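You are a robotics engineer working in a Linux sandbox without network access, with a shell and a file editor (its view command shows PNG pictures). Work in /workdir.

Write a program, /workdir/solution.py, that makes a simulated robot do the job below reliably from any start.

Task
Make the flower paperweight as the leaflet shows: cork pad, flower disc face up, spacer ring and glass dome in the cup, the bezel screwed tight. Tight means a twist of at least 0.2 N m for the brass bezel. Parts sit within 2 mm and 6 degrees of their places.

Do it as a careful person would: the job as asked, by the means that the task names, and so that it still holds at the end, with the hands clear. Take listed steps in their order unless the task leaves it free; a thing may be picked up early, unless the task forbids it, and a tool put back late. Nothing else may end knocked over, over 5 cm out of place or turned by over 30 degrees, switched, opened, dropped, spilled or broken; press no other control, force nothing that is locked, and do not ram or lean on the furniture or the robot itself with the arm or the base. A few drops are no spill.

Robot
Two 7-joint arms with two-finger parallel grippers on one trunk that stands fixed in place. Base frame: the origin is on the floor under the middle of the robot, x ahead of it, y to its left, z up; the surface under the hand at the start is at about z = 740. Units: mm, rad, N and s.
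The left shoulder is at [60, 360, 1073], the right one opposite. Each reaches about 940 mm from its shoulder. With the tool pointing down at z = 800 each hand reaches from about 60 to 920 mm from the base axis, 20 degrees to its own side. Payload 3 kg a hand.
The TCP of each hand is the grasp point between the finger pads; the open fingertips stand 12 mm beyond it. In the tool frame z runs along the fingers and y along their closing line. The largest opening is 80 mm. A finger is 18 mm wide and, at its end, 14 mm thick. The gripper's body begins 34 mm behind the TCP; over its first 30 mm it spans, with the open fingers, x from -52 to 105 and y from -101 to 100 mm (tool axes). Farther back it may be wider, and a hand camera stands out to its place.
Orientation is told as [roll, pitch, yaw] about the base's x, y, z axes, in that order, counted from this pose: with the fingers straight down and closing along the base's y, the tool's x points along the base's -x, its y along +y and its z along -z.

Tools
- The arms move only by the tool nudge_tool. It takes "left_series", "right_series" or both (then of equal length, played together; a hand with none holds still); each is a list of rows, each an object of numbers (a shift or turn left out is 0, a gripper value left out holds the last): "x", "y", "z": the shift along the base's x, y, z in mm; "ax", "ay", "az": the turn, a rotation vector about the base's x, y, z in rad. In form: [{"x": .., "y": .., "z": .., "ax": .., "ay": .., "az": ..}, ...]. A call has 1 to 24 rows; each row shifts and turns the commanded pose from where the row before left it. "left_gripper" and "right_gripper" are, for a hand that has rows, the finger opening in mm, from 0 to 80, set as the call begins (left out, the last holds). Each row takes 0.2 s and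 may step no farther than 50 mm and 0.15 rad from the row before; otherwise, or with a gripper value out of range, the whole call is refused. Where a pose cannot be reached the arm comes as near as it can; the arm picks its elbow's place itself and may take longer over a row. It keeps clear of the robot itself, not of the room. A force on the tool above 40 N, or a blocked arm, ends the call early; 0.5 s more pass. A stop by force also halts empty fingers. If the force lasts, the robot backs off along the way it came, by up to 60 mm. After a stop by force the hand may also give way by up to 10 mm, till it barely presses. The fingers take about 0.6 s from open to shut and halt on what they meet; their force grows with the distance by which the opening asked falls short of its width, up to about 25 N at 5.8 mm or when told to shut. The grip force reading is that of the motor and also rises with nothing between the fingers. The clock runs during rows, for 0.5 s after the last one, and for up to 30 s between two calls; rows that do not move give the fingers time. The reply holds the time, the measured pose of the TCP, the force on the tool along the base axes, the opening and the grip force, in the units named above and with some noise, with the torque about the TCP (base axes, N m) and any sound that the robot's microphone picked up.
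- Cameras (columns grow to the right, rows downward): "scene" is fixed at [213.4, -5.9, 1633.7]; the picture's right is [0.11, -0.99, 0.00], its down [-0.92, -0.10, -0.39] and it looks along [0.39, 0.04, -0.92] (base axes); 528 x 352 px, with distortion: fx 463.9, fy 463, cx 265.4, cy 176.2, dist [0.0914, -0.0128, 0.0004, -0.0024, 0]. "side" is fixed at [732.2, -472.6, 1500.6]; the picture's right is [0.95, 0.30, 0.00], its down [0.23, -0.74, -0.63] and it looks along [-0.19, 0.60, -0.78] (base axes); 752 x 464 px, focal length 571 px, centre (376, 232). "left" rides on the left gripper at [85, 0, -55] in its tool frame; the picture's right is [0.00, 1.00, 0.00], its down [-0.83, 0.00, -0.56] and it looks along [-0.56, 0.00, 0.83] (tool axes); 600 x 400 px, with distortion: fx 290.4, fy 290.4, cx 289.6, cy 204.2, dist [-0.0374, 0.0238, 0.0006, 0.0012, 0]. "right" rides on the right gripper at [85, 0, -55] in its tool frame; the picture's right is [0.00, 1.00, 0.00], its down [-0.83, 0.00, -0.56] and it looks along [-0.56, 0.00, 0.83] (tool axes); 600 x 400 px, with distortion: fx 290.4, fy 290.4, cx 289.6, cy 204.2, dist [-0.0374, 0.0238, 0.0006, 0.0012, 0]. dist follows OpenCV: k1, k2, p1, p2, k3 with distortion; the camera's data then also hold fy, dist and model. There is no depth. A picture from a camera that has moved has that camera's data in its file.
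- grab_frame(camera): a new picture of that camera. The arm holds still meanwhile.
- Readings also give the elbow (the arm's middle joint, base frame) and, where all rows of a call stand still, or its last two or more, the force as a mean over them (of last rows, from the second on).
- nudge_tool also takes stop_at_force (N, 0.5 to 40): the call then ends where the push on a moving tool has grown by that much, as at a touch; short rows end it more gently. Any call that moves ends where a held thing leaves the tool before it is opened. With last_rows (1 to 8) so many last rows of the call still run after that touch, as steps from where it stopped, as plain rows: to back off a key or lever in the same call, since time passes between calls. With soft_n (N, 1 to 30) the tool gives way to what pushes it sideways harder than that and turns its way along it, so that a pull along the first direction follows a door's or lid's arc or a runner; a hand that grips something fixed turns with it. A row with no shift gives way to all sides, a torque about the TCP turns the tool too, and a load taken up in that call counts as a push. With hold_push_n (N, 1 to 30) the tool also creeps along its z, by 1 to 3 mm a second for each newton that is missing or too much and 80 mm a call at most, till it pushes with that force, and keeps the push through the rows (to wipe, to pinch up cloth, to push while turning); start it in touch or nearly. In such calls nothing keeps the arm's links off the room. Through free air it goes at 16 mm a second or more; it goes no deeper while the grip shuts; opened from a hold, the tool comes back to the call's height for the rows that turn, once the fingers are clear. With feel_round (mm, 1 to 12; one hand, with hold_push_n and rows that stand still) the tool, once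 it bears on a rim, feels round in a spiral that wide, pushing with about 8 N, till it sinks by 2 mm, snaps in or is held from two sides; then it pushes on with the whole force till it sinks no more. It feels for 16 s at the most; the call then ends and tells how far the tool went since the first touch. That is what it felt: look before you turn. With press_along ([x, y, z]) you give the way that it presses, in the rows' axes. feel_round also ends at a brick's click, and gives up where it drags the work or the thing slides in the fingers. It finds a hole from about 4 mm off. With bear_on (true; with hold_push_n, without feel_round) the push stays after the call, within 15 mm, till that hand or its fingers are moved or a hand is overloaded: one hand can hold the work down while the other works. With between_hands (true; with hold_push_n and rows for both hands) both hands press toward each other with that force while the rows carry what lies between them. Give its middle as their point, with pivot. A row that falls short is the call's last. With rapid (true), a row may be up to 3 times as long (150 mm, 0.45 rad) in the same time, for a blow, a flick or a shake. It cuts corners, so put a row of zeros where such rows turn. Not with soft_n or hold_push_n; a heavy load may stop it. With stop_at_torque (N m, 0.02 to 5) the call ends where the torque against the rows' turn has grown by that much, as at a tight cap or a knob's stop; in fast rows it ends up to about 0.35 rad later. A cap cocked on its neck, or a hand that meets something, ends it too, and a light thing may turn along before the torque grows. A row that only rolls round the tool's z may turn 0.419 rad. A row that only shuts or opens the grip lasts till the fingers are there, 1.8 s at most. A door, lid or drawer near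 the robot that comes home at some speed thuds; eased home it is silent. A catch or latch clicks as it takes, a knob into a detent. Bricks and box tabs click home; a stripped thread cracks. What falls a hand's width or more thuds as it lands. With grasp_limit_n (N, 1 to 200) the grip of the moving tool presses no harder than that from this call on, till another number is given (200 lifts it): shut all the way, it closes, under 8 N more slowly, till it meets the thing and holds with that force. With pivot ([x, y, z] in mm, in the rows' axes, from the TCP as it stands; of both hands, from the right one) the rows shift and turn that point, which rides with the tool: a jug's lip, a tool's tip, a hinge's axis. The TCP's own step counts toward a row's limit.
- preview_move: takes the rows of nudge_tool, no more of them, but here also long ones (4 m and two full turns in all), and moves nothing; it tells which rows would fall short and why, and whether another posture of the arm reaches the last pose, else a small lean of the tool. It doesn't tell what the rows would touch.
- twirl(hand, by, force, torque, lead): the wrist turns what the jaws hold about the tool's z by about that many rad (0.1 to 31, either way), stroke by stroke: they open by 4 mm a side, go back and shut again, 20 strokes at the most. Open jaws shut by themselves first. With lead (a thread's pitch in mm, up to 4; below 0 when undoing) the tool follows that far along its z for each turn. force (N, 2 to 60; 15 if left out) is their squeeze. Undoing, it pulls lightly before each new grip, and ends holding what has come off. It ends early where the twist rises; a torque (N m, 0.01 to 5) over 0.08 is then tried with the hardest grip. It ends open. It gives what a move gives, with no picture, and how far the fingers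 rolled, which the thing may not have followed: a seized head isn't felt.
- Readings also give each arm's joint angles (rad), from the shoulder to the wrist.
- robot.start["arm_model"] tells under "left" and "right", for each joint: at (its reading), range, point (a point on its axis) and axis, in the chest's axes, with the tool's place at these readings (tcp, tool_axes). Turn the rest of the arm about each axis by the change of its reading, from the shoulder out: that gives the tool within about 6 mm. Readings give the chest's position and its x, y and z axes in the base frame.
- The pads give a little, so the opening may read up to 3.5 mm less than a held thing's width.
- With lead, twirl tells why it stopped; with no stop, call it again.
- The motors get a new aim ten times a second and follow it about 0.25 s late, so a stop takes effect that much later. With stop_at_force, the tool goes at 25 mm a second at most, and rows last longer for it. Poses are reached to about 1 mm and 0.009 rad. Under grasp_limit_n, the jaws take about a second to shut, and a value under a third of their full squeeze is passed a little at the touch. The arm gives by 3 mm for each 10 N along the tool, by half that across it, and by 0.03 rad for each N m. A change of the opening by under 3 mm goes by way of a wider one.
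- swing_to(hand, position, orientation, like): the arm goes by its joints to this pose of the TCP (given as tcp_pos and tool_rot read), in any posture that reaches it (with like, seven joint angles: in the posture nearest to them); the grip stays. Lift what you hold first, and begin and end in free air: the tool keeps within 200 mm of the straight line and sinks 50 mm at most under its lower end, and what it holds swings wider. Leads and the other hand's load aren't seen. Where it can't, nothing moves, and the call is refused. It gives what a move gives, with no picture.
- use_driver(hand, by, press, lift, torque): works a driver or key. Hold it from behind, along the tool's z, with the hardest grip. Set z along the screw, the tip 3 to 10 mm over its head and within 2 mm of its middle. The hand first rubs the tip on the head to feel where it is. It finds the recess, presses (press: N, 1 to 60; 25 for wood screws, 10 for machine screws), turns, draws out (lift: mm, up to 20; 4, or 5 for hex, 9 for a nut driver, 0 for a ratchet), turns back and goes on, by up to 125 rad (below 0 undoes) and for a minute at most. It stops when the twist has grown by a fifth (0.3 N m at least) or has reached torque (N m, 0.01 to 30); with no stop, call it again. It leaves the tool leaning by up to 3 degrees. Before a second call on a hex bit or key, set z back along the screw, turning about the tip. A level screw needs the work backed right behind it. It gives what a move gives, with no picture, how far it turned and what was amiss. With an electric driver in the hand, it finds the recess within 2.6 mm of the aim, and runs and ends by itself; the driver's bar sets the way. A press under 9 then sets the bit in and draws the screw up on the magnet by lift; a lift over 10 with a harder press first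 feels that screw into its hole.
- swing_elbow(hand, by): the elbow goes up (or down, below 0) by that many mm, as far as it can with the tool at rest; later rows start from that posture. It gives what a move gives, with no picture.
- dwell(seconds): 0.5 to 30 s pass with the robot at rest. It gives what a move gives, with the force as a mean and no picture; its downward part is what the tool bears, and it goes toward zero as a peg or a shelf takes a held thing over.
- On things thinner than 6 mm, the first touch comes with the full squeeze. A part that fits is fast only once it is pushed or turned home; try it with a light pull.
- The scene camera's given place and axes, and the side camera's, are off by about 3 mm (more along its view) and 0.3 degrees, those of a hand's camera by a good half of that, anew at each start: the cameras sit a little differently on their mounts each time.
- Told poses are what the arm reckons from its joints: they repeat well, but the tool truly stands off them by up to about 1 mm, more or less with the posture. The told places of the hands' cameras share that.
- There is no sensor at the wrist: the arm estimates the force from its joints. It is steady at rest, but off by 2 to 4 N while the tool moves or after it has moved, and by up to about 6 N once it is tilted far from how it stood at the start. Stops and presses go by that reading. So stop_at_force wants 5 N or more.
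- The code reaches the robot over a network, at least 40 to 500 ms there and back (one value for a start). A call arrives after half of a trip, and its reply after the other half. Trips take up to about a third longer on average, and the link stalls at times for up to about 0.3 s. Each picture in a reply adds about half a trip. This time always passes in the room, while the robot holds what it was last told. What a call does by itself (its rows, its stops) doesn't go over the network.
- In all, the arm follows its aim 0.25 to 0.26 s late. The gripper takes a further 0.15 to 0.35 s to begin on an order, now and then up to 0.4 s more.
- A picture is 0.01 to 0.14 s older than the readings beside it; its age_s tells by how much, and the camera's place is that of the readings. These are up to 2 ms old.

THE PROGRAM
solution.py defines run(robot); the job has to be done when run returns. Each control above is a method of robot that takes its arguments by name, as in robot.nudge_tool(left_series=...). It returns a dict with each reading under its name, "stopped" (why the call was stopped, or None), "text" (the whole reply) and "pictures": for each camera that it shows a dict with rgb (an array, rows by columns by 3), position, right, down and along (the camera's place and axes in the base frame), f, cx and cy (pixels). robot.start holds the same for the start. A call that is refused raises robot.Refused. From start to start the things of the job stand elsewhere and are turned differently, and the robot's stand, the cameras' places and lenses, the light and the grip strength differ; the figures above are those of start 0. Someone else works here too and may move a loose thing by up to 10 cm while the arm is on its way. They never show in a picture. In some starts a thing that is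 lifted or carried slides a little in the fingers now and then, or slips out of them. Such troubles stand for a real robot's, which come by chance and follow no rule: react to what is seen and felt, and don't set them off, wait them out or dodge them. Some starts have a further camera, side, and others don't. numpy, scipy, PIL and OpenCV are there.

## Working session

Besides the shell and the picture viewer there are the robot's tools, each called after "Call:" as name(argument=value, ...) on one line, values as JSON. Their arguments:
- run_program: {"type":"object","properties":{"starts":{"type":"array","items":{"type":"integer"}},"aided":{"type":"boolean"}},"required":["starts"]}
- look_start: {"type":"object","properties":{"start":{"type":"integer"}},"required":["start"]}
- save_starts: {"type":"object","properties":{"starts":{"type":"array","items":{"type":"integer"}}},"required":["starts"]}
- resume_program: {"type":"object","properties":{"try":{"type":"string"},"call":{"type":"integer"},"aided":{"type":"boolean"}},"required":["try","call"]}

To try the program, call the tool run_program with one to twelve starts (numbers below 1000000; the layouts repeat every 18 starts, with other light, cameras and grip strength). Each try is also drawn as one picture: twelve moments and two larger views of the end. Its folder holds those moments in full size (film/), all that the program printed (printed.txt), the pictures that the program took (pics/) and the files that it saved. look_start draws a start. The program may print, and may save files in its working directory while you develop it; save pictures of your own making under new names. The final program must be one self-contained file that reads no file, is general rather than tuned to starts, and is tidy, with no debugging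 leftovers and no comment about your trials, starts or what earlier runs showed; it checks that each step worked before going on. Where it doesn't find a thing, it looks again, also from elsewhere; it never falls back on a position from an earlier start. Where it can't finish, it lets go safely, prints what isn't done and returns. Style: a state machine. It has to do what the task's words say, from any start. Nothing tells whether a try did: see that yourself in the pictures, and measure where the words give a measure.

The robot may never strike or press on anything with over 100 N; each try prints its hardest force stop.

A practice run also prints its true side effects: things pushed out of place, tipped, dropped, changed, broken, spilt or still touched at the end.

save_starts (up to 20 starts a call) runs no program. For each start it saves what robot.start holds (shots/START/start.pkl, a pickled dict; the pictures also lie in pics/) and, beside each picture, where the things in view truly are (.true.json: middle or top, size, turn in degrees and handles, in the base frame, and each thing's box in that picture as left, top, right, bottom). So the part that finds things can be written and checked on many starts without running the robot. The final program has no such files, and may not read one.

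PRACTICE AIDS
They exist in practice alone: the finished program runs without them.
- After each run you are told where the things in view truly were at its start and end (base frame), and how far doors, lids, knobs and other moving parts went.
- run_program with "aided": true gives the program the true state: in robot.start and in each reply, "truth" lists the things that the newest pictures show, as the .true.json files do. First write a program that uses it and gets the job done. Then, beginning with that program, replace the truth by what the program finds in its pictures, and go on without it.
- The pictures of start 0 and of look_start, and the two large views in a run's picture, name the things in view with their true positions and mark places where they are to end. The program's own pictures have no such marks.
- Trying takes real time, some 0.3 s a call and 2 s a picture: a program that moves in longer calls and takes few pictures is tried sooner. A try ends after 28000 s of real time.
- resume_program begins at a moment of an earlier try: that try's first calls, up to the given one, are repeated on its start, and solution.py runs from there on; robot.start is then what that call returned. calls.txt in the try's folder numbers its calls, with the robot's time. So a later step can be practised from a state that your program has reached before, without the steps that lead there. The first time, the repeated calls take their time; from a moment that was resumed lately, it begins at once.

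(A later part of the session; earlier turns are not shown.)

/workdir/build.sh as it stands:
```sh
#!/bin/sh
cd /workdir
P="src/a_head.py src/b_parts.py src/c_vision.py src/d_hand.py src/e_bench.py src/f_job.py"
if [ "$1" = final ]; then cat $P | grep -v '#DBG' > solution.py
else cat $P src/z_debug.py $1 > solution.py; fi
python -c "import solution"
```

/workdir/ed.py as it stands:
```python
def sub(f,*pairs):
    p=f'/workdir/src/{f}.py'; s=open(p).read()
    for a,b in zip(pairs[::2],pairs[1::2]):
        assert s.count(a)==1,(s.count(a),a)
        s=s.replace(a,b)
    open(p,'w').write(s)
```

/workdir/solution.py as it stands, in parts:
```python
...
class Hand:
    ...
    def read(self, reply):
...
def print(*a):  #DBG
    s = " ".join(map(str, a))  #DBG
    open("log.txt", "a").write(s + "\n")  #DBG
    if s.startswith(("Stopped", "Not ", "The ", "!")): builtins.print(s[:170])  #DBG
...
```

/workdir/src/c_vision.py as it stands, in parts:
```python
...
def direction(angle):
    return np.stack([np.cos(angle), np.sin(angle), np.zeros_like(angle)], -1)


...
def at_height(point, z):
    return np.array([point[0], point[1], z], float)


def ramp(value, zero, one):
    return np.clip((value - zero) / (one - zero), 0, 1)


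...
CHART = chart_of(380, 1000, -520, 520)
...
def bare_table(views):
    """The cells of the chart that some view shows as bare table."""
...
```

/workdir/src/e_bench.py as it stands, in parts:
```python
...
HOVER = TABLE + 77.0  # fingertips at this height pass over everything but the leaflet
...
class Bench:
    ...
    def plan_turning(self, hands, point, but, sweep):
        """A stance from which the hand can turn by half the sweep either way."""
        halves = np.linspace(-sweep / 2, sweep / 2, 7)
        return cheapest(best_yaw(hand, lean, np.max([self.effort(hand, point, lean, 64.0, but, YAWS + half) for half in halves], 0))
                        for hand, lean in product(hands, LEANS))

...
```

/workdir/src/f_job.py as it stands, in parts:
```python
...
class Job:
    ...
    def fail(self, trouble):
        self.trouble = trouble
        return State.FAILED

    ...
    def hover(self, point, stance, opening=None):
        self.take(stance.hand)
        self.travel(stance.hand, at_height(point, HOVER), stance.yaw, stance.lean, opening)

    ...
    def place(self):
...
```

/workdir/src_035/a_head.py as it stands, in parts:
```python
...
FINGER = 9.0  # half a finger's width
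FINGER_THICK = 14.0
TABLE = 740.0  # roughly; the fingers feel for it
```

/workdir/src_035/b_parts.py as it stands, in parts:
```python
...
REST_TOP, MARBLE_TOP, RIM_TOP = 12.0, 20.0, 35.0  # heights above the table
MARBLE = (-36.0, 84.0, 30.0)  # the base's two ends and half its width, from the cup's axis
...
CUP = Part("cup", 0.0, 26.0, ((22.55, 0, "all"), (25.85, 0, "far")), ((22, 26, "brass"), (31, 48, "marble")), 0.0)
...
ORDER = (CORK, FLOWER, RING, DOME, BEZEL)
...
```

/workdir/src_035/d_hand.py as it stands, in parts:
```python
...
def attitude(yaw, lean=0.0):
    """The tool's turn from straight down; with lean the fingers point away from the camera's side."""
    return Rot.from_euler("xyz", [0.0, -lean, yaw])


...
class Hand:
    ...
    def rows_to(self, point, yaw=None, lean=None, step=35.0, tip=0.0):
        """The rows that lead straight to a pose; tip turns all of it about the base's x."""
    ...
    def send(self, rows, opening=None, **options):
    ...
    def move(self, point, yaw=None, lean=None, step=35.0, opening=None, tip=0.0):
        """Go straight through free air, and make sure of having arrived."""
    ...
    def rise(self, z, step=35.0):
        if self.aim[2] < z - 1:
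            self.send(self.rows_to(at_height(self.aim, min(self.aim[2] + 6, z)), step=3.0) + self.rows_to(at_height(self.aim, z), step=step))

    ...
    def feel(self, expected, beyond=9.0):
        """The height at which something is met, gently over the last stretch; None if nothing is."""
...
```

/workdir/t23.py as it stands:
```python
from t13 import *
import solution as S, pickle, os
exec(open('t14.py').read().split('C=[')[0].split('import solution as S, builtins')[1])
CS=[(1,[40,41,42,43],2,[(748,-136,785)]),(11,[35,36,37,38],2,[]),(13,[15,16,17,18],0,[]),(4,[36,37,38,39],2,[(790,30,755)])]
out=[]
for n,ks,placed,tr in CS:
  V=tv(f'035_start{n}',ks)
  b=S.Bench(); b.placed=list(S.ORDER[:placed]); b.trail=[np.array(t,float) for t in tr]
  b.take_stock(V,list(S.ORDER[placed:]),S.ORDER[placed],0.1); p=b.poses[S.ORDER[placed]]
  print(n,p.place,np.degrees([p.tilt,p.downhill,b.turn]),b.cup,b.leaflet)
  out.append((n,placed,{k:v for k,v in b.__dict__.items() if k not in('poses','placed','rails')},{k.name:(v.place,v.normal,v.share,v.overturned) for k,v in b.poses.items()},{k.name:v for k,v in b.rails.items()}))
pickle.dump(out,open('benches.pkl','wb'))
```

Call:
resume_program(try="035_start14", call=229)

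```text
start 14: the program ran to its end; ended at 529 s after 25 calls; force stops 0; side effects: none; picture: runs/039_start14/film.png
truly, at the start (base frame, mm): marble base middle [757.0, -105.0, 757.0], turned -62.0 degrees; cork pad middle [769.0, 71.0, 754.0], turned -73.0 degrees; flower disc middle [697.0, 49.0, 753.0], turned -73.0 degrees; spacer ring middle [840.0, 93.0, 753.0], turned -73.0 degrees; glass dome middle [710.0, -251.0, 755.0], turned -34.0 degrees; brass bezel middle [640.0, -125.0, 746.0], turned 45.0 degrees; disc rest middle [769.0, 71.0, 746.0], turned -73.0 degrees; letter n block middle [710.0, -435.0, 752.0], turned -92.0 degrees; leaflet middle [994.0, -40.0, 873.0], turned -90.0 degrees; letter t block middle [780.0, -370.0, 752.0], turned -93.0 degrees; letter h block middle [785.0, -435.0, 752.0], turned -86.0 degrees
truly, at the end (base frame, mm): marble base middle [802.0, -149.0, 757.0], turned -63.0 degrees; cork pad middle [791.0, -128.0, 765.0], turned -79.0 degrees; flower disc middle [791.0, -127.0, 769.0], turned -63.0 degrees; spacer ring middle [791.0, -127.0, 772.0], turned -101.0 degrees; glass dome middle [784.0, -139.0, 790.0], turned -34.0 degrees; brass bezel middle [640.0, -125.0, 746.0], turned 45.0 degrees; letter n block middle [710.0, -435.0, 752.0], turned -92.0 degrees; letter h block middle [785.0, -435.0, 752.0], turned -86.0 degrees; letter t block middle [780.0, -370.0, 752.0], turned -93.0 degrees
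Not finished, as no hand reaches the cup: the glass dome is not in place, the brass bezel is not in place, the bezel is not tight.
! time 529.1
```

Call:
resume_program(try="035_start8", call=46)

```text
start 8: the program ran to its end; ended at 189 s after 53 calls; force stops 0; side effects: none; picture: runs/040_start8/film.png
truly, at the start (base frame, mm): marble base middle [696.0, 112.0, 757.0], turned -129.0 degrees; cork pad middle [716.0, 252.0, 754.0], turned -76.0 degrees; flower disc middle [643.0, 234.0, 753.0], turned -76.0 degrees; spacer ring middle [788.0, 271.0, 753.0], turned -76.0 degrees; glass dome middle [763.0, -44.0, 755.0], turned 77.0 degrees; brass bezel middle [642.0, -18.0, 746.0], turned -141.0 degrees; letter t block middle [730.0, -220.0, 752.0], turned -93.0 degrees; letter n block middle [660.0, -285.0, 752.0], turned -92.0 degrees; letter h block middle [735.0, -285.0, 752.0], turned -86.0 degrees; fern block middle [806.0, -255.0, 752.0], turned -88.0 degrees; type chase middle [750.0, -430.0, 747.0], turned -90.0 degrees; disc rest middle [716.0, 252.0, 746.0], turned -76.0 degrees; leaflet middle [947.0, -430.0, 873.0], turned -90.0 degrees; leaflet middle [947.0, 102.0, 873.0], turned -90.0 degrees
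truly, at the end (base frame, mm): marble base middle [696.0, 112.0, 757.0], turned -129.0 degrees; cork pad middle [712.0, 130.0, 765.0], turned -78.0 degrees; flower disc middle [643.0, 234.0, 753.0], turned -76.0 degrees; spacer ring middle [788.0, 271.0, 753.0], turned -76.0 degrees; glass dome middle [763.0, -44.0, 755.0], turned 77.0 degrees; brass bezel middle [642.0, -18.0, 746.0], turned -141.0 degrees; letter n block middle [660.0, -285.0, 752.0], turned -92.0 degrees; type chase middle [750.0, -430.0, 747.0], turned -90.0 degrees; letter h block middle [735.0, -285.0, 752.0], turned -86.0 degrees; disc rest middle [716.0, 252.0, 746.0], turned -76.0 degrees; letter t block middle [730.0, -220.0, 752.0], turned -93.0 degrees
The paperweight is assembled; its bezel is down on its seat and withstands a twist of 0.28 N m.
! time 189.1
```

Call:
resume_program(try="035_start1", call=231)

```text
start 1: the program ran to its end; ended at 614 s after 65 calls; force stops 0; side effects: none; picture: runs/041_start1/film.png
truly, at the start (base frame, mm): marble base middle [686.0, -65.0, 757.0], turned 175.0 degrees; cork pad middle [660.0, 58.0, 754.0], turned -111.0 degrees; flower disc middle [590.0, 85.0, 753.0], turned -111.0 degrees; spacer ring middle [730.0, 32.0, 753.0], turned -111.0 degrees; glass dome middle [564.0, -88.0, 755.0], turned 74.0 degrees; brass bezel middle [605.0, -230.0, 746.0], turned 56.0 degrees; letter t block middle [680.0, -370.0, 752.0], turned -93.0 degrees; letter n block middle [610.0, -435.0, 752.0], turned -92.0 degrees; disc rest middle [660.0, 58.0, 746.0], turned -111.0 degrees; letter h block middle [685.0, -435.0, 752.0], turned -86.0 degrees; fern block middle [756.0, -405.0, 752.0], turned -88.0 degrees
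truly, at the end (base frame, mm): marble base middle [724.0, -131.0, 757.0], turned 170.0 degrees; cork pad middle [747.0, -134.0, 765.0], turned 111.0 degrees; flower disc middle [747.0, -134.0, 769.0], turned 171.0 degrees; spacer ring middle [747.0, -135.0, 772.0], turned -137.0 degrees; glass dome middle [564.0, -88.0, 755.0], turned 74.0 degrees; brass bezel middle [605.0, -230.0, 746.0], turned 56.0 degrees; letter n block middle [610.0, -435.0, 752.0], turned -92.0 degrees; letter h block middle [685.0, -435.0, 752.0], turned -86.0 degrees; letter t block middle [680.0, -370.0, 752.0], turned -93.0 degrees; type chase middle [700.0, -580.0, 747.0], turned -90.0 degrees; fern block middle [756.0, -405.0, 752.0], turned -88.0 degrees
The paperweight is assembled; its bezel is down on its seat and withstands a twist of 0.28 N m.
! time 613.6
```

```bash
cd /workdir; for r in 037_start3 039_start14; do echo "== $r"; grep -v -e "settle" -e "   look" runs/$r/log.txt | cut -c1-110 | head -70; done; grep -n -e "stance" -e "^PLACE" -e offset runs/035_start14/log.txt | tail -20
```

```text
== 037_start3
SURVEY glass dome left
   cup [689.  74. 775.] 0.091 leaflet 858.0
   glass dome [678. -28. 760.] 0.251
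   brass bezel [ 643. -100.  740.] 0.79
CHOOSE glass dome left
PICK glass dome left
   see glass dome 0.87 [679.2 -30.1 763.8] 67.0
   see glass dome 0.47 [673.3 -29.3 745.1] 7.8
   stance 0.65 0.0 0.7 650
   grip 43.2
STAND_UP glass dome left
   see glass dome 0.52 [611.5 121.5 804.8] 0.0
   felt [609.98 120.16 758.79] [-2.6  0.8  2.5]
CHOOSE glass dome left
PICK glass dome left
   see glass dome 0.45 [619.6 118.6 743.5] 0.0
   see glass dome 0.47 [612.4 122.6 737.9] 0.0
   see glass dome 0.4 [622.  115.2 740.1] 0.0
   see glass dome 0.43 [616.1 120.9 734.1] 0.0
SURVEY glass dome left
   cup [689.  73. 775.] 0.087 leaflet 858.0
   glass dome [614. 122. 752.] 0.242
   brass bezel [ 644. -100.  740.] 0.796
CHOOSE glass dome left
PICK glass dome left
   see glass dome 0.66 [614.9 120.2 758.2] 0.0
   see glass dome 0.47 [607.8 126.6 747. ] 0.0
   stance -0.39 0.0 0.0 525
   grip 42.6
SET_ASIDE glass dome left
   see glass dome 0.44 [591.6  79.7 812.2] 0.0
   felt [589.59  79.63 753.9 ] [-0.2  0.4  1.7]
CHOOSE glass dome left
PICK glass dome left
   see glass dome 0.68 [590.3  85.5 766.9] 0.0
   see glass dome 0.96 [590.2  85.7 741.1] 0.0
   stance 0.09 0.0 0.2 521
   felt [589.3   84.82 740.7 ] [-0.4  2.4  1.5]
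   grip 42.9
TURN_OVER glass dome left
SET_ASIDE glass dome right
   see glass dome 0.91 [709.5 -30.7 815.3] 0.0
   felt [710.83 -30.91 742.  ] [ 1.9 -0.9  0.2]
CHOOSE glass dome right
PICK glass dome right
   see glass dome 0.84 [709.6 -31.6 740.5] 0.0
   see glass dome 0.4 [702.4 -34.4 736.7] 0.0
   stance 0.48 0.0 0.3 650
   felt [709.9  -32.93 740.6 ] [ 3.3 -0.7  1.6]
   grip 36.6
PLACE glass dome right
   see glass dome 0.94 [688.7  72.  810.2] 0.0
   see cup 0.83 [687.6  73.4 775.5] 0.0
   offset [ 0.72 -0.36  6.48] base -134.2 leaf 156.4
   felt [688.52  72.66 780.  ] [1.4 0.5 2.1]
   above expected -0.22
CHECK glass dome right
   felt [688.52  72.16 803.6 ] [ 2.3 -0.1  2.3]
   above seat -0.15
The paperweight is assembled; its bezel is down on its seat and withstands a twist of 0.28 N m.
! time 562.5
== 039_start14
SURVEY glass dome left
   cup [ 791. -132.  775.] 0.019 leaflet 904.0
   cup [ 791. -132.  775.] 0.019 leaflet 904.0
   cup [ 790. -133.  775.] 0.018 leaflet 904.0
   glass dome [ 794. -137.  767.] 0.167
   brass bezel [ 641. -127.  740.] 0.843
CHECK glass dome left
   felt [ 790.24 -131.85  805.2 ] [-1.9  1.3  3.3]
   above seat 2.0
   see glass dome 0.92 [ 785.5 -139.7  775.5] 0.0
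LIFT_OUT glass dome right
Not finished, as no hand reaches the cup: the glass dome is not in place, the brass bezel is not in place, the
! time 529.1
54:   stance 0.31 0.34 9.4 695
58:PLACE cork pad right
85:   stance -1.09 0.0 1.5 692
97:   stance 0.35 0.0 0.3 639
101:PLACE cork pad right
105:   offset [0.41 1.22 1.8 ] base -62.0 leaf -73.3
120:   stance 0.31 0.0 0.7 677
124:PLACE flower disc right
153:   stance 0.22 0.34 17.6 696
157:PLACE spacer ring left
166:   stance 0.44 0.0 0.5 670
170:PLACE spacer ring right
196:   stance 0.17 0.0 0.5 583
200:PLACE glass dome right
```

```bash
cd /workdir; python - <<'E'
from ed import sub
sub('e_bench',
'''        along, across, _ = np.moveaxis((CHART - self.cup) @ attitude(self.turn).as_matrix(), -1, 0)
        off_marble = np.max([MARBLE[0] - along, along - MARBLE[1], abs(across) - MARBLE[2]], 0)
        over_cup = np.hypot(along, across) < CUP.radius
        allowed &= off_marble > 0
        floors = {TABLE: allowed, TABLE + REST_TOP: allowed, TABLE + MARBLE_TOP: (off_marble < 5) & ~over_cup, TABLE + RIM_TOP: over_cup}
        for part in loose:
            if part is needed:
''','''        off_marble, over_cup = self.off_marble(CHART), self.over_cup(CHART, CUP.radius)
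        allowed &= off_marble > 0
        for part in loose:
            if part is needed:
                floors = {TABLE + REST_TOP * part.disc: allowed, TABLE: allowed,
                          TABLE + MARBLE_TOP: (off_marble < 5) & ~over_cup, TABLE + RIM_TOP: over_cup}
''',
'''        return np.linalg.norm((place - self.cup)[:2]) < within
''','''        return np.linalg.norm((place - self.cup)[..., :2], axis=-1) < within

    def off_marble(self, place):
        along, across, _ = np.moveaxis((place - self.cup) @ attitude(self.turn).as_matrix(), -1, 0)
        return np.max([MARBLE[0] - along, along - MARBLE[1], abs(across) - MARBLE[2]], 0)

    def ground(self, place):
        """The height above which fingers that close at this place stay clear of the base."""
        return self.cup[2] if self.over_cup(place, 19.0) else TABLE + MARBLE_TOP * (self.off_marble(place) < FINGER + 1)
''')
sub('f_job',
'''        hand, bench = self.hand, self.bench
        depth = max(pose.place[2] - 5.0, bench.cup[2] + 1.0 if bench.over_cup(pose.place, 16.0) else TABLE + 2.0)
        for shift in (3.0, 6.0, 9.0):
            hand.move(at_height(pose.place + shift * direction(pose.downhill), min(hand.aim[2] + 4, HOVER)), step=3.0)
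            if hand.feel(depth, beyond=0.0) is None:
''','''        hand = self.hand
        for point in pose.place + np.outer((3.0, 6.0, 9.0), direction(pose.downhill)):
            depth = max(point[2] - 5.0, self.bench.ground(point) + 1.5)
            hand.move(at_height(point, min(hand.aim[2] + 4, HOVER)), step=3.0)
            if hand.feel(depth, beyond=0.0) is None and depth < point[2] + 4:
''',
'''        stance = bench.plan_turning([hand], bench.cup, CUP, 0.0)
        if stance is None:
            return self.fail("no hand reaches the cup")
        self.hover(bench.poses.pop(part).place, stance, opening=80.0)
''','''        place = bench.poses.pop(part).place
        stance = bench.plan_turning([hand], bench.cup, CUP, 0.0)
        if stance is None:
            return self.fail("no hand reaches the cup")
        self.hover(place, stance, opening=80.0)
''',
'''        if bare_table([view])[seen].mean() < 0.9:
''','''        if bare_table([view])[seen].sum() < 0.9 * seen.sum():
''')
E
python mkres.py 035_14:37 > /dev/null; ./build.sh exp/r3.py; python t23.py
```

```text
1 [741.04 -80.07 740.  ] [  0.   0. 170.] [ 745.94 -135.97  775.  ] (array([1., 0., 0.]), 802.0)
11 [796.81 -49.71 740.  ] [   0.    0. -144.] [ 733.79 -102.25  775.  ] (array([1., 0., 0.]), 854.0)
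13 [711.32 -18.37 740.  ] [  0.   0. 143.] [592.96 -57.13 775.  ] (array([1., 0., 0.]), 750.0)
4 [822.    22.   749.57] [ 25.78  64.29 -31.5 ] [766.56  -1.37 775.  ] (array([1., 0., 0.]), 902.0)
```

Call:
resume_program(try="035_start14", call=229)

```text
start 14: the program ran to its end; ended at 559 s after 45 calls; force stops 0; side effects: none; picture: runs/042_start14/film.png
truly, at the start (base frame, mm): marble base middle [757.0, -105.0, 757.0], turned -62.0 degrees; cork pad middle [769.0, 71.0, 754.0], turned -73.0 degrees; flower disc middle [697.0, 49.0, 753.0], turned -73.0 degrees; spacer ring middle [840.0, 93.0, 753.0], turned -73.0 degrees; glass dome middle [710.0, -251.0, 755.0], turned -34.0 degrees; brass bezel middle [640.0, -125.0, 746.0], turned 45.0 degrees; disc rest middle [769.0, 71.0, 746.0], turned -73.0 degrees; letter n block middle [710.0, -435.0, 752.0], turned -92.0 degrees; leaflet middle [994.0, -40.0, 873.0], turned -90.0 degrees; letter t block middle [780.0, -370.0, 752.0], turned -93.0 degrees; letter h block middle [785.0, -435.0, 752.0], turned -86.0 degrees
truly, at the end (base frame, mm): marble base middle [802.0, -149.0, 757.0], turned -63.0 degrees; flower disc middle [791.0, -127.0, 769.0], turned -63.0 degrees; spacer ring middle [792.0, -127.0, 772.0], turned -101.0 degrees; glass dome middle [792.0, -128.0, 788.0], turned -34.0 degrees; brass bezel middle [640.0, -125.0, 746.0], turned 45.0 degrees; letter n block middle [710.0, -435.0, 752.0], turned -92.0 degrees; letter h block middle [785.0, -435.0, 752.0], turned -86.0 degrees; letter t block middle [780.0, -370.0, 752.0], turned -93.0 degrees
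The paperweight is assembled; its bezel is down on its seat and withstands a twist of 0.28 N m.
! time 558.5
```

```bash
cd /workdir; cp -r src src_042; ./build.sh final; wc -l solution.py; grep -n "DBG\|pickle\|open(" solution.py; python - <<'E'
import ast,re
src=open('solution.py').read(); t=ast.parse(src)
# unused locals / names / attributes
for f in ast.walk(t):
    if isinstance(f,ast.FunctionDef):
        st={n.id for n in ast.walk(f) if isinstance(n,ast.Name) and isinstance(n.ctx,ast.Store)}|{a.arg for a in f.args.args}
        ld={n.id for n in ast.walk(f) if isinstance(n,ast.Name) and isinstance(n.ctx,ast.Load)}
        u=st-ld-{'_','self'}
        if u: print(f.name,u)
names=[n.name for n in ast.walk(t) if isinstance(n,(ast.FunctionDef,ast.ClassDef))]+[x.id for n in t.body if isinstance(n,ast.Assign) for x in ast.walk(n.targets[0]) if isinstance(x,ast.Name)]+[a.asname or a.name for n in t.body if isinstance(n,(ast.Import,ast.ImportFrom)) for a in n.names]
print([n for n in names if len(re.findall(r'\b'+n+r'\b',src))<2 and n.upper() not in src])
at={n.attr for n in ast.walk(t) if isinstance(n,ast.Attribute) and isinstance(n.ctx,ast.Store)}-{n.attr for n in ast.walk(t) if isinstance(n,ast.Attribute) and isinstance(n.ctx,ast.Load)}
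print(at); print([(i+1,len(l)) for i,l in enumerate(src.split('\n')) if len(l)>140])
E
```

```text
1486 solution.py
[]
set()
[(613, 141), (811, 149), (825, 143), (1127, 142)]
```

```bash
cd /workdir; python - <<'E'
from ed import sub
sub('d_hand',
'''        try:
            self.send([row for yaw in yaws for row in self.rows_to(self.aim, yaw)], **({"stop_at_torque": twist} if twist else {}))
''','''        rows = [row for yaw in yaws for row in self.rows_to(self.aim, yaw)]
        try:
            self.send(rows, **({"stop_at_torque": twist} if twist else {}))
''',
'''            self.send(self.rows_to(at_height(self.aim, min(self.aim[2] + 6, z)), step=3.0) + self.rows_to(at_height(self.aim, z), step=step))
''','''            slowly = self.rows_to(at_height(self.aim, min(self.aim[2] + 6, z)), step=3.0)
            self.send(slowly + self.rows_to(at_height(self.aim, z)))
''','def rise(self, z, step=35.0):','def rise(self, z):')
sub('e_bench',
'''            by_fingers = np.hypot(np.maximum(abs(x) - FINGER, 0), abs(y) - np.clip(abs(y), shut, span + FINGER_THICK * ramp(z, 14, 34))) < radius + 2
            fits &= ~by_fingers | (top[2] < point[2] + 2)
''','''            beside = abs(y) - np.clip(abs(y), shut, span + FINGER_THICK * ramp(z, 14, 34))
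            fits &= (np.hypot(np.maximum(abs(x) - FINGER, 0), beside) > radius + 2) | (top[2] < point[2] + 2)
''',
'''            point = at_height(point + 6 * direction(pose.downhill), max(point[2], self.cup[2] if self.over_cup(point) else TABLE + MARBLE_TOP))
''','''            prop = self.cup[2] if self.over_cup(point) else TABLE + MARBLE_TOP
            point = at_height(point + 6 * direction(pose.downhill), max(point[2], prop))
''')
sub('f_job',
'''            loose = [part for part in ORDER if part not in self.bench.placed and not (part is self.part and (self.holding or self.unchecked))]
''','''            loose = ORDER[len(self.bench.placed) + (self.holding or self.unchecked):]
''')
E
grep -n "rise(" src/*.py | grep -v "rise(HOVER)"; grep -n "unchecked" src/f_job.py; ./build.sh final
```

```text
src/d_hand.py:112:    def rise(self, z):
src/f_job.py:102:        hand.rise(height)
src/f_job.py:329:        giver.rise(MEETING[2])
48:        self.unchecked = False  # the part may be in the cup, but that hasn't been confirmed
188:        return State.CHECK if self.unchecked else State.CHOOSE
215:            loose = ORDER[len(self.bench.placed) + (self.holding or self.unchecked):]
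219:                    self.unchecked = True
385:        self.unchecked = True
444:        self.unchecked = False
453:        self.unchecked, bench.trail = False, []
510:        self.holding, self.unchecked = True, False
577:            self.unchecked = self.bench.over_cup(hand.point, 60.0)
580:        return self.resume() if self.holding or self.unchecked or self.part is None else State.SURVEY
```

Call:
run_program(starts=[66,67,68,69,70,71,72,73,74,75,76,77])

```text
start 66: the program ran to its end; ended at 441 s after 261 calls; force stops 1, the hardest at 40 N; side effects: none; picture: runs/043_start66/film.png
truly, at the start (base frame, mm): marble base middle [579.0, -271.0, 757.0], turned -7.0 degrees; cork pad middle [621.0, 63.0, 754.0], turned -69.0 degrees; flower disc middle [550.0, 37.0, 753.0], turned -69.0 degrees; spacer ring middle [691.0, 89.0, 753.0], turned -69.0 degrees; glass dome middle [607.0, -68.0, 755.0], turned 48.0 degrees; brass bezel middle [513.0, -143.0, 746.0], turned -126.0 degrees; letter n block middle [560.0, -435.0, 752.0], turned -92.0 degrees; letter t block middle [630.0, -370.0, 752.0], turned -93.0 degrees; letter h block middle [635.0, -435.0, 752.0], turned -86.0 degrees; fern block middle [706.0, -405.0, 752.0], turned -88.0 degrees; type chase middle [650.0, -580.0, 747.0], turned -90.0 degrees; disc rest middle [621.0, 63.0, 746.0], turned -69.0 degrees; leaflet middle [844.0, -40.0, 873.0], turned -90.0 degrees; leaflet middle [847.0, -580.0, 873.0], turned -90.0 degrees
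truly, at the end (base frame, mm): marble base middle [580.0, -270.0, 757.0], turned -8.0 degrees; cork pad middle [556.0, -266.0, 765.0], turned -71.0 degrees; flower disc middle [557.0, -266.0, 769.0], turned -9.0 degrees; spacer ring middle [556.0, -266.0, 772.0], turned -71.0 degrees; glass dome middle [557.0, -266.0, 788.0], turned 47.0 degrees; brass bezel middle [556.0, -266.0, 775.0], turned -127.0 degrees; letter n block middle [560.0, -435.0, 752.0], turned -92.0 degrees; letter h block middle [635.0, -435.0, 752.0], turned -86.0 degrees; letter t block middle [630.0, -370.0, 752.0], turned -93.0 degrees; type chase middle [650.0, -580.0, 747.0], turned -90.0 degrees; fern block middle [706.0, -405.0, 752.0], turned -88.0 degrees; leaflet middle [847.0, -580.0, 873.0], turned -90.0 degrees
Stopped in SCREW: stopped in row 8 (right hand): the force on the tool passed its limit at 40 N (the readings are from after the stop); the commanded pose is now the measured one
The paperweight is assembled; its bezel is down on its seat and withstands a twist of 0.28 N m.

start 67: the program ran to its end; ended at 590 s after 307 calls; force stops 0; side effects: none; picture: runs/043_start67/film.png
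truly, at the start (base frame, mm): marble base middle [573.0, -43.0, 757.0], turned 143.0 degrees; cork pad middle [596.0, 140.0, 754.0], turned -62.0 degrees; flower disc middle [530.0, 104.0, 753.0], turned -62.0 degrees; spacer ring middle [662.0, 176.0, 753.0], turned -62.0 degrees; glass dome middle [503.0, -194.0, 755.0], turned -147.0 degrees; brass bezel middle [699.0, -215.0, 746.0], turned -96.0 degrees; letter t block middle [630.0, -320.0, 752.0], turned -93.0 degrees; letter h block middle [635.0, -385.0, 752.0], turned -86.0 degrees; letter n block middle [560.0, -385.0, 752.0], turned -92.0 degrees; fern block middle [706.0, -355.0, 752.0], turned -88.0 degrees; disc rest middle [596.0, 140.0, 746.0], turned -62.0 degrees; leaflet middle [844.0, 10.0, 873.0], turned -90.0 degrees; type chase middle [650.0, -530.0, 747.0], turned -90.0 degrees; leaflet middle [847.0, -530.0, 873.0], turned -90.0 degrees
truly, at the end (base frame, mm): marble base middle [575.0, -40.0, 757.0], turned 144.0 degrees; cork pad middle [594.0, -55.0, 765.0], turned -61.0 degrees; flower disc middle [594.0, -55.0, 769.0], turned 146.0 degrees; spacer ring middle [594.0, -55.0, 772.0], turned -50.0 degrees; glass dome middle [595.0, -55.0, 788.0], turned -147.0 degrees; brass bezel middle [594.0, -55.0, 775.0], turned -96.0 degrees; letter n block middle [560.0, -385.0, 752.0], turned -92.0 degrees; letter h block middle [635.0, -385.0, 752.0], turned -86.0 degrees; type chase middle [650.0, -530.0, 747.0], turned -90.0 degrees; letter t block middle [630.0, -320.0, 752.0], turned -93.0 degrees; fern block middle [706.0, -355.0, 752.0], turned -88.0 degrees; disc rest middle [596.0, 140.0, 746.0], turned -62.0 degrees; daisy block middle [706.0, -695.0, 752.0], turned -88.0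 degrees; leaflet middle [847.0, -530.0, 873.0], turned -90.0 degrees
The paperweight is assembled; its bezel is down on its seat and withstands a twist of 0.28 N m.

start 68: the program ran to its end; ended at 460 s after 241 calls; force stops 0; side effects: none; picture: runs/043_start68/film.png
truly, at the start (base frame, mm): marble base middle [757.0, -105.0, 757.0], turned -62.0 degrees; cork pad middle [769.0, 71.0, 754.0], turned -73.0 degrees; flower disc middle [697.0, 49.0, 753.0], turned -73.0 degrees; spacer ring middle [840.0, 93.0, 753.0], turned -73.0 degrees; glass dome middle [710.0, -251.0, 755.0], turned -34.0 degrees; brass bezel middle [640.0, -125.0, 746.0], turned 45.0 degrees; letter n block middle [710.0, -435.0, 752.0], turned -92.0 degrees; letter t block middle [780.0, -370.0, 752.0], turned -93.0 degrees; letter h block middle [785.0, -435.0, 752.0], turned -86.0 degrees; fern block middle [856.0, -405.0, 752.0], turned -88.0 degrees; disc rest middle [769.0, 71.0, 746.0], turned -73.0 degrees; type chase middle [800.0, -580.0, 747.0], turned -90.0 degrees
truly, at the end (base frame, mm): marble base middle [758.0, -105.0, 757.0], turned -63.0 degrees; cork pad middle [747.0, -84.0, 765.0], turned -121.0 degrees; flower disc middle [748.0, -83.0, 769.0], turned -64.0 degrees; spacer ring middle [747.0, -83.0, 772.0], turned -109.0 degrees; glass dome middle [747.0, -83.0, 788.0], turned -35.0 degrees; brass bezel middle [747.0, -83.0, 775.0], turned 44.0 degrees; letter n block middle [710.0, -435.0, 752.0], turned -92.0 degrees; letter h block middle [785.0, -435.0, 752.0], turned -86.0 degrees; letter t block middle [780.0, -370.0, 752.0], turned -93.0 degrees
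The paperweight is assembled; its bezel is down on its seat and withstands a twist of 0.28 N m.

start 69: the program ran to its end; ended at 500 s after 266 calls; force stops 0; side effects: none; picture: runs/043_start69/film.png
truly, at the start (base frame, mm): marble base middle [676.0, -198.0, 757.0], turned -67.0 degrees; cork pad middle [650.0, 190.0, 754.0], turned -98.0 degrees; flower disc middle [575.0, 200.0, 753.0], turned -98.0 degrees; spacer ring middle [724.0, 179.0, 753.0], turned -98.0 degrees; glass dome middle [691.0, -64.0, 755.0], turned -122.0 degrees; brass bezel middle [567.0, 80.0, 746.0], turned 137.0 degrees; disc rest middle [650.0, 190.0, 746.0], turned -98.0 degrees; letter t block middle [680.0, -320.0, 752.0], turned -93.0 degrees; letter n block middle [610.0, -385.0, 752.0], turned -92.0 degrees; letter h block middle [685.0, -385.0, 752.0], turned -86.0 degrees; leaflet middle [894.0, 10.0, 873.0], turned -90.0 degrees; fern block middle [756.0, -355.0, 752.0], turned -88.0 degrees; type chase middle [700.0, -530.0, 747.0], turned -90.0 degrees; leaflet middle [897.0, -530.0, 873.0], turned -90.0 degrees
truly, at the end (base frame, mm): marble base middle [677.0, -198.0, 757.0], turned -68.0 degrees; cork pad middle [668.0, -175.0, 765.0], turned -129.0 degrees; flower disc middle [669.0, -175.0, 769.0], turned -67.0 degrees; spacer ring middle [668.0, -175.0, 772.0], turned -129.0 degrees; glass dome middle [669.0, -175.0, 788.0], turned -120.0 degrees; brass bezel middle [668.0, -175.0, 775.0], turned 140.0 degrees; letter n block middle [610.0, -385.0, 752.0], turned -92.0 degrees; letter h block middle [685.0, -385.0, 752.0], turned -86.0 degrees; letter t block middle [680.0, -320.0, 752.0], turned -93.0 degrees; type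 chase middle [700.0, -530.0, 747.0], turned -90.0 degrees; fern block middle [756.0, -355.0, 752.0], turned -88.0 degrees; disc rest middle [650.0, 190.0, 746.0], turned -98.0 degrees
The paperweight is assembled; its bezel is down on its seat and withstands a twist of 0.28 N m.

start 70: the program ran to its end; ended at 548 s after 280 calls; force stops 0; side effects: none; picture: runs/043_start70/film.png
truly, at the start (base frame, mm): marble base middle [747.0, 90.0, 757.0], turned 101.0 degrees; cork pad middle [760.0, 229.0, 754.0], turned -96.0 degrees; flower disc middle [686.0, 236.0, 753.0], turned -96.0 degrees; spacer ring middle [835.0, 221.0, 753.0], turned -96.0 degrees; glass dome middle [840.0, -110.0, 755.0], turned 62.0 degrees; brass bezel middle [693.0, -32.0, 746.0], turned -140.0 degrees; letter n block middle [710.0, -285.0, 752.0], turned -92.0 degrees; letter t block middle [780.0, -220.0, 752.0], turned -93.0 degrees; letter h block middle [785.0, -285.0, 752.0], turned -86.0 degrees; disc rest middle [760.0, 229.0, 746.0], turned -96.0 degrees; fern block middle [856.0, -255.0, 752.0], turned -88.0 degrees; type chase middle [800.0, -430.0, 747.0], turned -90.0 degrees; leaflet middle [997.0, -430.0, 873.0], turned -90.0 degrees
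truly, at the end (base frame, mm): marble base middle [748.0, 90.0, 757.0], turned 101.0 degrees; cork pad middle [753.0, 67.0, 765.0], turned -97.0 degrees; flower disc middle [753.0, 67.0, 769.0], turned 99.0 degrees; spacer ring middle [753.0, 67.0, 772.0], turned -97.0 degrees; glass dome middle [754.0, 67.0, 788.0], turned 74.0 degrees; brass bezel middle [753.0, 66.0, 775.0], turned -140.0 degrees; letter n block middle [710.0, -285.0, 752.0], turned -92.0 degrees; type chase middle [800.0, -430.0, 747.0], turned -90.0 degrees; letter h block middle [785.0, -285.0, 752.0], turned -86.0 degrees
The paperweight is assembled; its bezel is down on its seat and withstands a twist of 0.28 N m.

start 71: the program ran to its end; ended at 493 s after 253 calls; force stops 0; side effects: none; picture: runs/043_start71/film.png
truly, at the start (base frame, mm): marble base middle [586.0, 67.0, 757.0], turned -106.0 degrees; cork pad middle [670.0, 218.0, 754.0], turned -72.0 degrees; flower disc middle [598.0, 195.0, 753.0], turned -72.0 degrees; spacer ring middle [741.0, 241.0, 753.0], turned -72.0 degrees; glass dome middle [663.0, -132.0, 755.0], turned -137.0 degrees; brass bezel middle [556.0, -122.0, 746.0], turned 170.0 degrees; letter t block middle [680.0, -270.0, 752.0], turned -93.0 degrees; fern block middle [756.0, -305.0, 752.0], turned -88.0 degrees; letter h block middle [685.0, -335.0, 752.0], turned -86.0 degrees; disc rest middle [670.0, 218.0, 746.0], turned -72.0 degrees; letter n block middle [610.0, -335.0, 752.0], turned -92.0 degrees; leaflet middle [894.0, 60.0, 873.0], turned -90.0 degrees; type chase middle [700.0, -480.0, 747.0], turned -90.0 degrees; leaflet middle [897.0, -480.0, 873.0], turned -90.0 degrees
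truly, at the end (base frame, mm): marble base middle [586.0, 68.0, 757.0], turned -107.0 degrees; cork pad middle [593.0, 90.0, 765.0], turned -65.0 degrees; flower disc middle [594.0, 91.0, 769.0], turned -106.0 degrees; spacer ring middle [593.0, 90.0, 772.0], turned -73.0 degrees; glass dome middle [592.0, 91.0, 788.0], turned -138.0 degrees; brass bezel middle [593.0, 91.0, 775.0], turned 168.0 degrees; letter n block middle [610.0, -335.0, 752.0], turned -92.0 degrees; type chase middle [700.0, -480.0, 747.0], turned -90.0 degrees; letter h block middle [685.0, -335.0, 752.0], turned -86.0 degrees; letter t block middle [680.0, -270.0, 752.0], turned -93.0 degrees; disc rest middle [670.0, 218.0, 746.0], turned -72.0 degrees; fern block middle [756.0, -305.0, 752.0], turned -88.0 degrees; daisy block middle [756.0, -645.0, 752.0], turned -88.0 degrees
The paperweight is assembled; its bezel is down on its seat and withstands a twist of 0.28 N m.

start 72: the program ran to its end; ended at 542 s after 264 calls; force stops 0; side effects: none; picture: runs/043_start72/film.png
truly, at the start (base frame, mm): marble base middle [630.0, -59.0, 757.0], turned -133.0 degrees; cork pad middle [607.0, 180.0, 754.0], turned -107.0 degrees; flower disc middle [535.0, 202.0, 753.0], turned -107.0 degrees; spacer ring middle [679.0, 157.0, 753.0], turned -107.0 degrees; glass dome middle [672.0, -184.0, 755.0], turned -8.0 degrees; brass bezel middle [529.0, -207.0, 746.0], turned -144.0 degrees; letter t block middle [630.0, -320.0, 752.0], turned -93.0 degrees; fern block middle [706.0, -355.0, 752.0], turned -88.0 degrees; letter h block middle [635.0, -385.0, 752.0], turned -86.0 degrees; letter n block middle [560.0, -385.0, 752.0], turned -92.0 degrees; disc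 rest middle [607.0, 180.0, 746.0], turned -107.0 degrees; leaflet middle [844.0, 10.0, 873.0], turned -90.0 degrees; type chase middle [650.0, -530.0, 747.0], turned -90.0 degrees; leaflet middle [847.0, -530.0, 873.0], turned -90.0 degrees
truly, at the end (base frame, mm): marble base middle [631.0, -61.0, 757.0], turned -134.0 degrees; cork pad middle [648.0, -43.0, 765.0], turned -108.0 degrees; flower disc middle [649.0, -43.0, 769.0], turned -133.0 degrees; spacer ring middle [647.0, -43.0, 772.0], turned -108.0 degrees; glass dome middle [647.0, -43.0, 788.0], turned -12.0 degrees; brass bezel middle [648.0, -43.0, 775.0], turned -144.0 degrees; letter n block middle [560.0, -385.0, 752.0], turned -92.0 degrees; letter h block middle [635.0, -385.0, 752.0], turned -86.0 degrees; type chase middle [650.0, -530.0, 747.0], turned -90.0 degrees; letter t block middle [630.0, -320.0, 752.0], turned -93.0 degrees; fern block middle [706.0, -355.0, 752.0], turned -88.0 degrees; disc rest middle [607.0, 180.0, 746.0], turned -107.0 degrees; daisy block middle [706.0, -695.0, 752.0], turned -88.0 degrees; leaflet middle [847.0, -530.0, 873.0], turned -90.0 degrees
The paperweight is assembled; its bezel is down on its seat and withstands a twist of 0.28 N m.

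start 73: the program ran to its end; ended at 513 s after 263 calls; force stops 0; side effects: none; picture: runs/043_start73/film.png
truly, at the start (base frame, mm): marble base middle [686.0, -65.0, 757.0], turned 175.0 degrees; cork pad middle [660.0, 58.0, 754.0], turned -111.0 degrees; flower disc middle [590.0, 85.0, 753.0], turned -111.0 degrees; spacer ring middle [730.0, 32.0, 753.0], turned -111.0 degrees; glass dome middle [564.0, -88.0, 755.0], turned 74.0 degrees; brass bezel middle [605.0, -230.0, 746.0], turned 56.0 degrees; disc rest middle [660.0, 58.0, 746.0], turned -111.0 degrees; letter n block middle [610.0, -435.0, 752.0], turned -92.0 degrees; letter t block middle [680.0, -370.0, 752.0], turned -93.0 degrees; letter h block middle [685.0, -435.0, 752.0], turned -86.0 degrees; leaflet middle [894.0, -40.0, 873.0], turned -90.0 degrees; fern block middle [756.0, -405.0, 752.0], turned -88.0 degrees
truly, at the end (base frame, mm): marble base middle [687.0, -64.0, 757.0], turned 174.0 degrees; cork pad middle [712.0, -66.0, 765.0], turned -111.0 degrees; flower disc middle [712.0, -67.0, 769.0], turned 176.0 degrees; spacer ring middle [711.0, -66.0, 772.0], turned -112.0 degrees; glass dome middle [712.0, -67.0, 788.0], turned 73.0 degrees; brass bezel middle [711.0, -67.0, 775.0], turned 56.0 degrees; letter n block middle [610.0, -435.0, 752.0], turned -92.0 degrees; letter h block middle [685.0, -435.0, 752.0], turned -86.0 degrees; letter t block middle [680.0, -370.0, 752.0], turned -93.0 degrees; type chase middle [700.0, -580.0, 747.0], turned -90.0 degrees; fern block middle [756.0, -405.0, 752.0], turned -88.0 degrees
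The paperweight is assembled; its bezel is down on its seat and withstands a twist of 0.28 N m.

start 74: the program ran to its end; ended at 497 s after 297 calls; force stops 0; side effects: none; picture: runs/043_start74/film.png
truly, at the start (base frame, mm): marble base middle [592.0, 38.0, 757.0], turned 11.0 degrees; cork pad middle [600.0, 159.0, 754.0], turned -85.0 degrees; flower disc middle [525.0, 152.0, 753.0], turned -85.0 degrees; spacer ring middle [675.0, 166.0, 753.0], turned -85.0 degrees; glass dome middle [684.0, -122.0, 755.0], turned -74.0 degrees; brass bezel middle [582.0, -97.0, 746.0], turned 55.0 degrees; disc rest middle [600.0, 159.0, 746.0], turned -85.0 degrees; letter t block middle [630.0, -370.0, 752.0], turned -93.0 degrees; letter n block middle [560.0, -435.0, 752.0], turned -92.0 degrees; letter h block middle [635.0, -435.0, 752.0], turned -86.0 degrees; leaflet middle [844.0, -40.0, 873.0], turned -90.0 degrees; fern block middle [706.0, -405.0, 752.0], turned -88.0 degrees
truly, at the end (base frame, mm): marble base middle [593.0, 38.0, 757.0], turned 11.0 degrees; cork pad middle [570.0, 33.0, 765.0], turned -86.0 degrees; flower disc middle [569.0, 33.0, 769.0], turned 11.0 degrees; spacer ring middle [570.0, 34.0, 772.0], turned -74.0 degrees; glass dome middle [569.0, 34.0, 788.0], turned -75.0 degrees; brass bezel middle [569.0, 34.0, 775.0], turned 61.0 degrees; letter n block middle [560.0, -435.0, 752.0], turned -92.0 degrees; letter h block middle [635.0, -435.0, 752.0], turned -86.0 degrees; letter t block middle [630.0, -370.0, 752.0], turned -93.0 degrees; type chase middle [650.0, -580.0, 747.0], turned -90.0 degrees; fern block middle [706.0, -405.0, 752.0], turned -88.0 degrees; disc rest middle [600.0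, 159.0, 746.0], turned -85.0 degrees; leaflet middle [847.0, -580.0, 873.0], turned -90.0 degrees
Stopped in PLACE: stopped in row 4 (right hand): the held thing left the tool; the commanded pose is now the measured one
Stopped in PLACE: stopped in row 4 (right hand): the held thing left the tool; the commanded pose is now the measured one
The paperweight is assembled; its bezel is down on its seat and withstands a twist of 0.28 N m.

start 75: the program ran to its end; ended at 484 s after 274 calls; force stops 0; side effects: none; picture: runs/043_start75/film.png
truly, at the start (base frame, mm): marble base middle [673.0, 39.0, 757.0], turned -141.0 degrees; cork pad middle [710.0, 194.0, 754.0], turned -92.0 degrees; flower disc middle [635.0, 197.0, 753.0], turned -92.0 degrees; spacer ring middle [785.0, 192.0, 753.0], turned -92.0 degrees; glass dome middle [665.0, -194.0, 755.0], turned -140.0 degrees; brass bezel middle [643.0, -101.0, 746.0], turned 55.0 degrees; letter n block middle [660.0, -335.0, 752.0], turned -92.0 degrees; letter t block middle [730.0, -270.0, 752.0], turned -93.0 degrees; letter h block middle [735.0, -335.0, 752.0], turned -86.0 degrees; disc rest middle [710.0, 194.0, 746.0], turned -92.0 degrees; fern block middle [806.0, -305.0, 752.0], turned -88.0 degrees; type chase middle [750.0, -480.0, 747.0], turned -90.0 degrees
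truly, at the end (base frame, mm): marble base middle [674.0, 40.0, 757.0], turned -141.0 degrees; cork pad middle [693.0, 55.0, 765.0], turned -93.0 degrees; flower disc middle [693.0, 55.0, 769.0], turned -141.0 degrees; spacer ring middle [692.0, 55.0, 772.0], turned -93.0 degrees; glass dome middle [693.0, 55.0, 788.0], turned -140.0 degrees; brass bezel middle [693.0, 55.0, 775.0], turned 57.0 degrees; letter n block middle [660.0, -335.0, 752.0], turned -92.0 degrees; type chase middle [750.0, -480.0, 747.0], turned -90.0 degrees; letter h block middle [735.0, -335.0, 752.0], turned -86.0 degrees; letter t block middle [730.0, -270.0, 752.0], turned -93.0 degrees; disc rest middle [710.0, 194.0, 746.0], turned -92.0 degrees
The paperweight is assembled; its bezel is down on its seat and withstands a twist of 0.28 N m.

start 76: the program ran to its end; ended at 569 s after 320 calls; force stops 0; side effects: none; picture: runs/043_start76/film.png
truly, at the start (base frame, mm): marble base middle [788.0, -12.0, 757.0], turned -33.0 degrees; cork pad middle [757.0, 136.0, 754.0], turned -89.0 degrees; flower disc middle [682.0, 134.0, 753.0], turned -89.0 degrees; spacer ring middle [832.0, 137.0, 753.0], turned -89.0 degrees; glass dome middle [801.0, -251.0, 755.0], turned 62.0 degrees; brass bezel middle [687.0, -216.0, 746.0], turned 35.0 degrees; disc rest middle [757.0, 136.0, 746.0], turned -89.0 degrees; letter n block middle [710.0, -385.0, 752.0], turned -92.0 degrees; letter t block middle [780.0, -320.0, 752.0], turned -93.0 degrees; letter h block middle [785.0, -385.0, 752.0], turned -86.0 degrees; fern block middle [856.0, -355.0, 752.0], turned -88.0 degrees
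truly, at the end (base frame, mm): marble base middle [789.0, -13.0, 757.0], turned -33.0 degrees; cork pad middle [768.0, 1.0, 765.0], turned -110.0 degrees; flower disc middle [769.0, 1.0, 769.0], turned -34.0 degrees; spacer ring middle [768.0, 1.0, 772.0], turned -83.0 degrees; glass dome middle [769.0, 1.0, 788.0], turned 74.0 degrees; brass bezel middle [769.0, 1.0, 775.0], turned 42.0 degrees; letter n block middle [710.0, -385.0, 752.0], turned -92.0 degrees; letter h block middle [785.0, -385.0, 752.0], turned -86.0 degrees; letter t block middle [780.0, -320.0, 752.0], turned -93.0 degrees; type chase middle [800.0, -530.0, 747.0], turned -90.0 degrees
Stopped in PLACE: stopped in row 4 (left hand): the held thing left the tool; the commanded pose is now the measured one
Stopped in PLACE: stopped in row 4 (left hand): the held thing left the tool; the commanded pose is now the measured one
The paperweight is assembled; its bezel is down on its seat and withstands a twist of 0.28 N m.

start 77: the program ran to its end; ended at 470 s after 265 calls; force stops 0; side effects: none; picture: runs/043_start77/film.png
truly, at the start (base frame, mm): marble base middle [602.0, 0.0, 757.0], turned 174.0 degrees; cork pad middle [624.0, 156.0, 754.0], turned -120.0 degrees; flower disc middle [559.0, 193.0, 753.0], turned -120.0 degrees; spacer ring middle [690.0, 118.0, 753.0], turned -120.0 degrees; glass dome middle [699.0, -99.0, 755.0], turned 175.0 degrees; brass bezel middle [599.0, -238.0, 746.0], turned 139.0 degrees; letter t block middle [630.0, -320.0, 752.0], turned -93.0 degrees; disc rest middle [624.0, 156.0, 746.0], turned -120.0 degrees; fern block middle [706.0, -355.0, 752.0], turned -88.0 degrees; letter h block middle [635.0, -385.0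, 752.0], turned -86.0 degrees; letter n block middle [560.0, -385.0, 752.0], turned -92.0 degrees; leaflet middle [844.0, 10.0, 873.0], turned -90.0 degrees; type chase middle [650.0, -530.0, 747.0], turned -90.0 degrees; leaflet middle [847.0, -530.0, 873.0], turned -90.0 degrees
truly, at the end (base frame, mm): marble base middle [602.0, 0.0, 757.0], turned 173.0 degrees; cork pad middle [627.0, -3.0, 765.0], turned -121.0 degrees; flower disc middle [627.0, -3.0, 769.0], turned 173.0 degrees; spacer ring middle [626.0, -2.0, 772.0], turned -121.0 degrees; glass dome middle [627.0, -3.0, 788.0], turned 175.0 degrees; brass bezel middle [626.0, -3.0, 775.0], turned 138.0 degrees; letter n block middle [560.0, -385.0, 752.0], turned -92.0 degrees; letter h block middle [635.0, -385.0, 752.0], turned -86.0 degrees; type chase middle [650.0, -530.0, 747.0], turned -90.0 degrees; letter t block middle [630.0, -320.0, 752.0], turned -93.0 degrees; fern block middle [706.0, -355.0, 752.0], turned -88.0 degrees; disc rest middle [624.0, 156.0, 746.0], turned -120.0 degrees; daisy block middle [706.0, -695.0, 752.0], turned -88.0 degrees; leaflet middle [847.0, -530.0, 873.0], turned -90.0 degrees
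The paperweight is assembled; its bezel is down on its seat and withstands a twist of 0.28 N m.
```

```bash
cd /workdir; ls runs/043_start66 runs/043_start66/film; ls runs/043_start66/pics | tail -60 | grep png | tr '\n' ' '; sed -n 150,200p runs/043_start66/calls.txt | tr '\n' ';' | cut -c1-2500
```

```text
runs/043_start66:
calls.txt
film
film.png
pics
printed.txt
solution.py

runs/043_start66/film:
00_0s.png
01_27s.png
02_50s.png
03_76s.png
04_99s.png
05_126s.png
06_149s.png
07_189s.png
08_236s.png
09_293s.png
10_367s.png
11_441s.png
016_right.png 023_right.png 038_right.png 048_right.png 056_right.png 069_right.png 083_right.png 090_right.png 093_right.png 105_right.png 118_right.png 120_right.png 132_right.png 144_right.png 151_right.png 162_right.png 176_right.png 178_right.png 189_right.png 198_right.png 207_right.png 216_right.png 225_right.png 234_right.png 242_right.png 251_right.png 260_right.png 269_right.png 280_right.png 292_right.png 150 245.4 s nudge_tool;151 247.1 s nudge_tool;152 248.9 s nudge_tool;153 250.3 s nudge_tool;154 253.4 s nudge_tool;155 254.6 s nudge_tool;156 257.9 s nudge_tool;157 258.0 s grab_frame;158 259.6 s nudge_tool;159 261.1 s nudge_tool;160 262.9 s nudge_tool;161 264.3 s nudge_tool;162 267.4 s nudge_tool;163 268.6 s nudge_tool;164 271.8 s nudge_tool;165 271.9 s grab_frame;166 273.5 s nudge_tool;167 275.5 s nudge_tool;168 277.3 s nudge_tool;169 278.8 s nudge_tool;170 281.8 s nudge_tool;171 283.0 s nudge_tool;172 286.3 s nudge_tool;173 286.4 s grab_frame;174 288.0 s nudge_tool;175 289.5 s nudge_tool;176 291.3 s nudge_tool;177 292.7 s nudge_tool;178 295.9 s nudge_tool;179 297.1 s nudge_tool;180 300.3 s nudge_tool;181 300.5 s grab_frame;182 302.1 s nudge_tool;183 303.8 s nudge_tool;184 305.6 s nudge_tool;185 307.1 s nudge_tool;186 310.1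 s nudge_tool;187 311.3 s nudge_tool;188 314.6 s nudge_tool;189 314.7 s grab_frame;190 316.3 s nudge_tool;191 317.9 s nudge_tool;192 319.8 s nudge_tool;193 321.2 s nudge_tool;194 324.2 s nudge_tool;195 325.5 s nudge_tool;196 328.7 s nudge_tool;197 328.8 s grab_frame;198 330.4 s nudge_tool;199 332.3 s nudge_tool;200 334.2 s nudge_tool;
```

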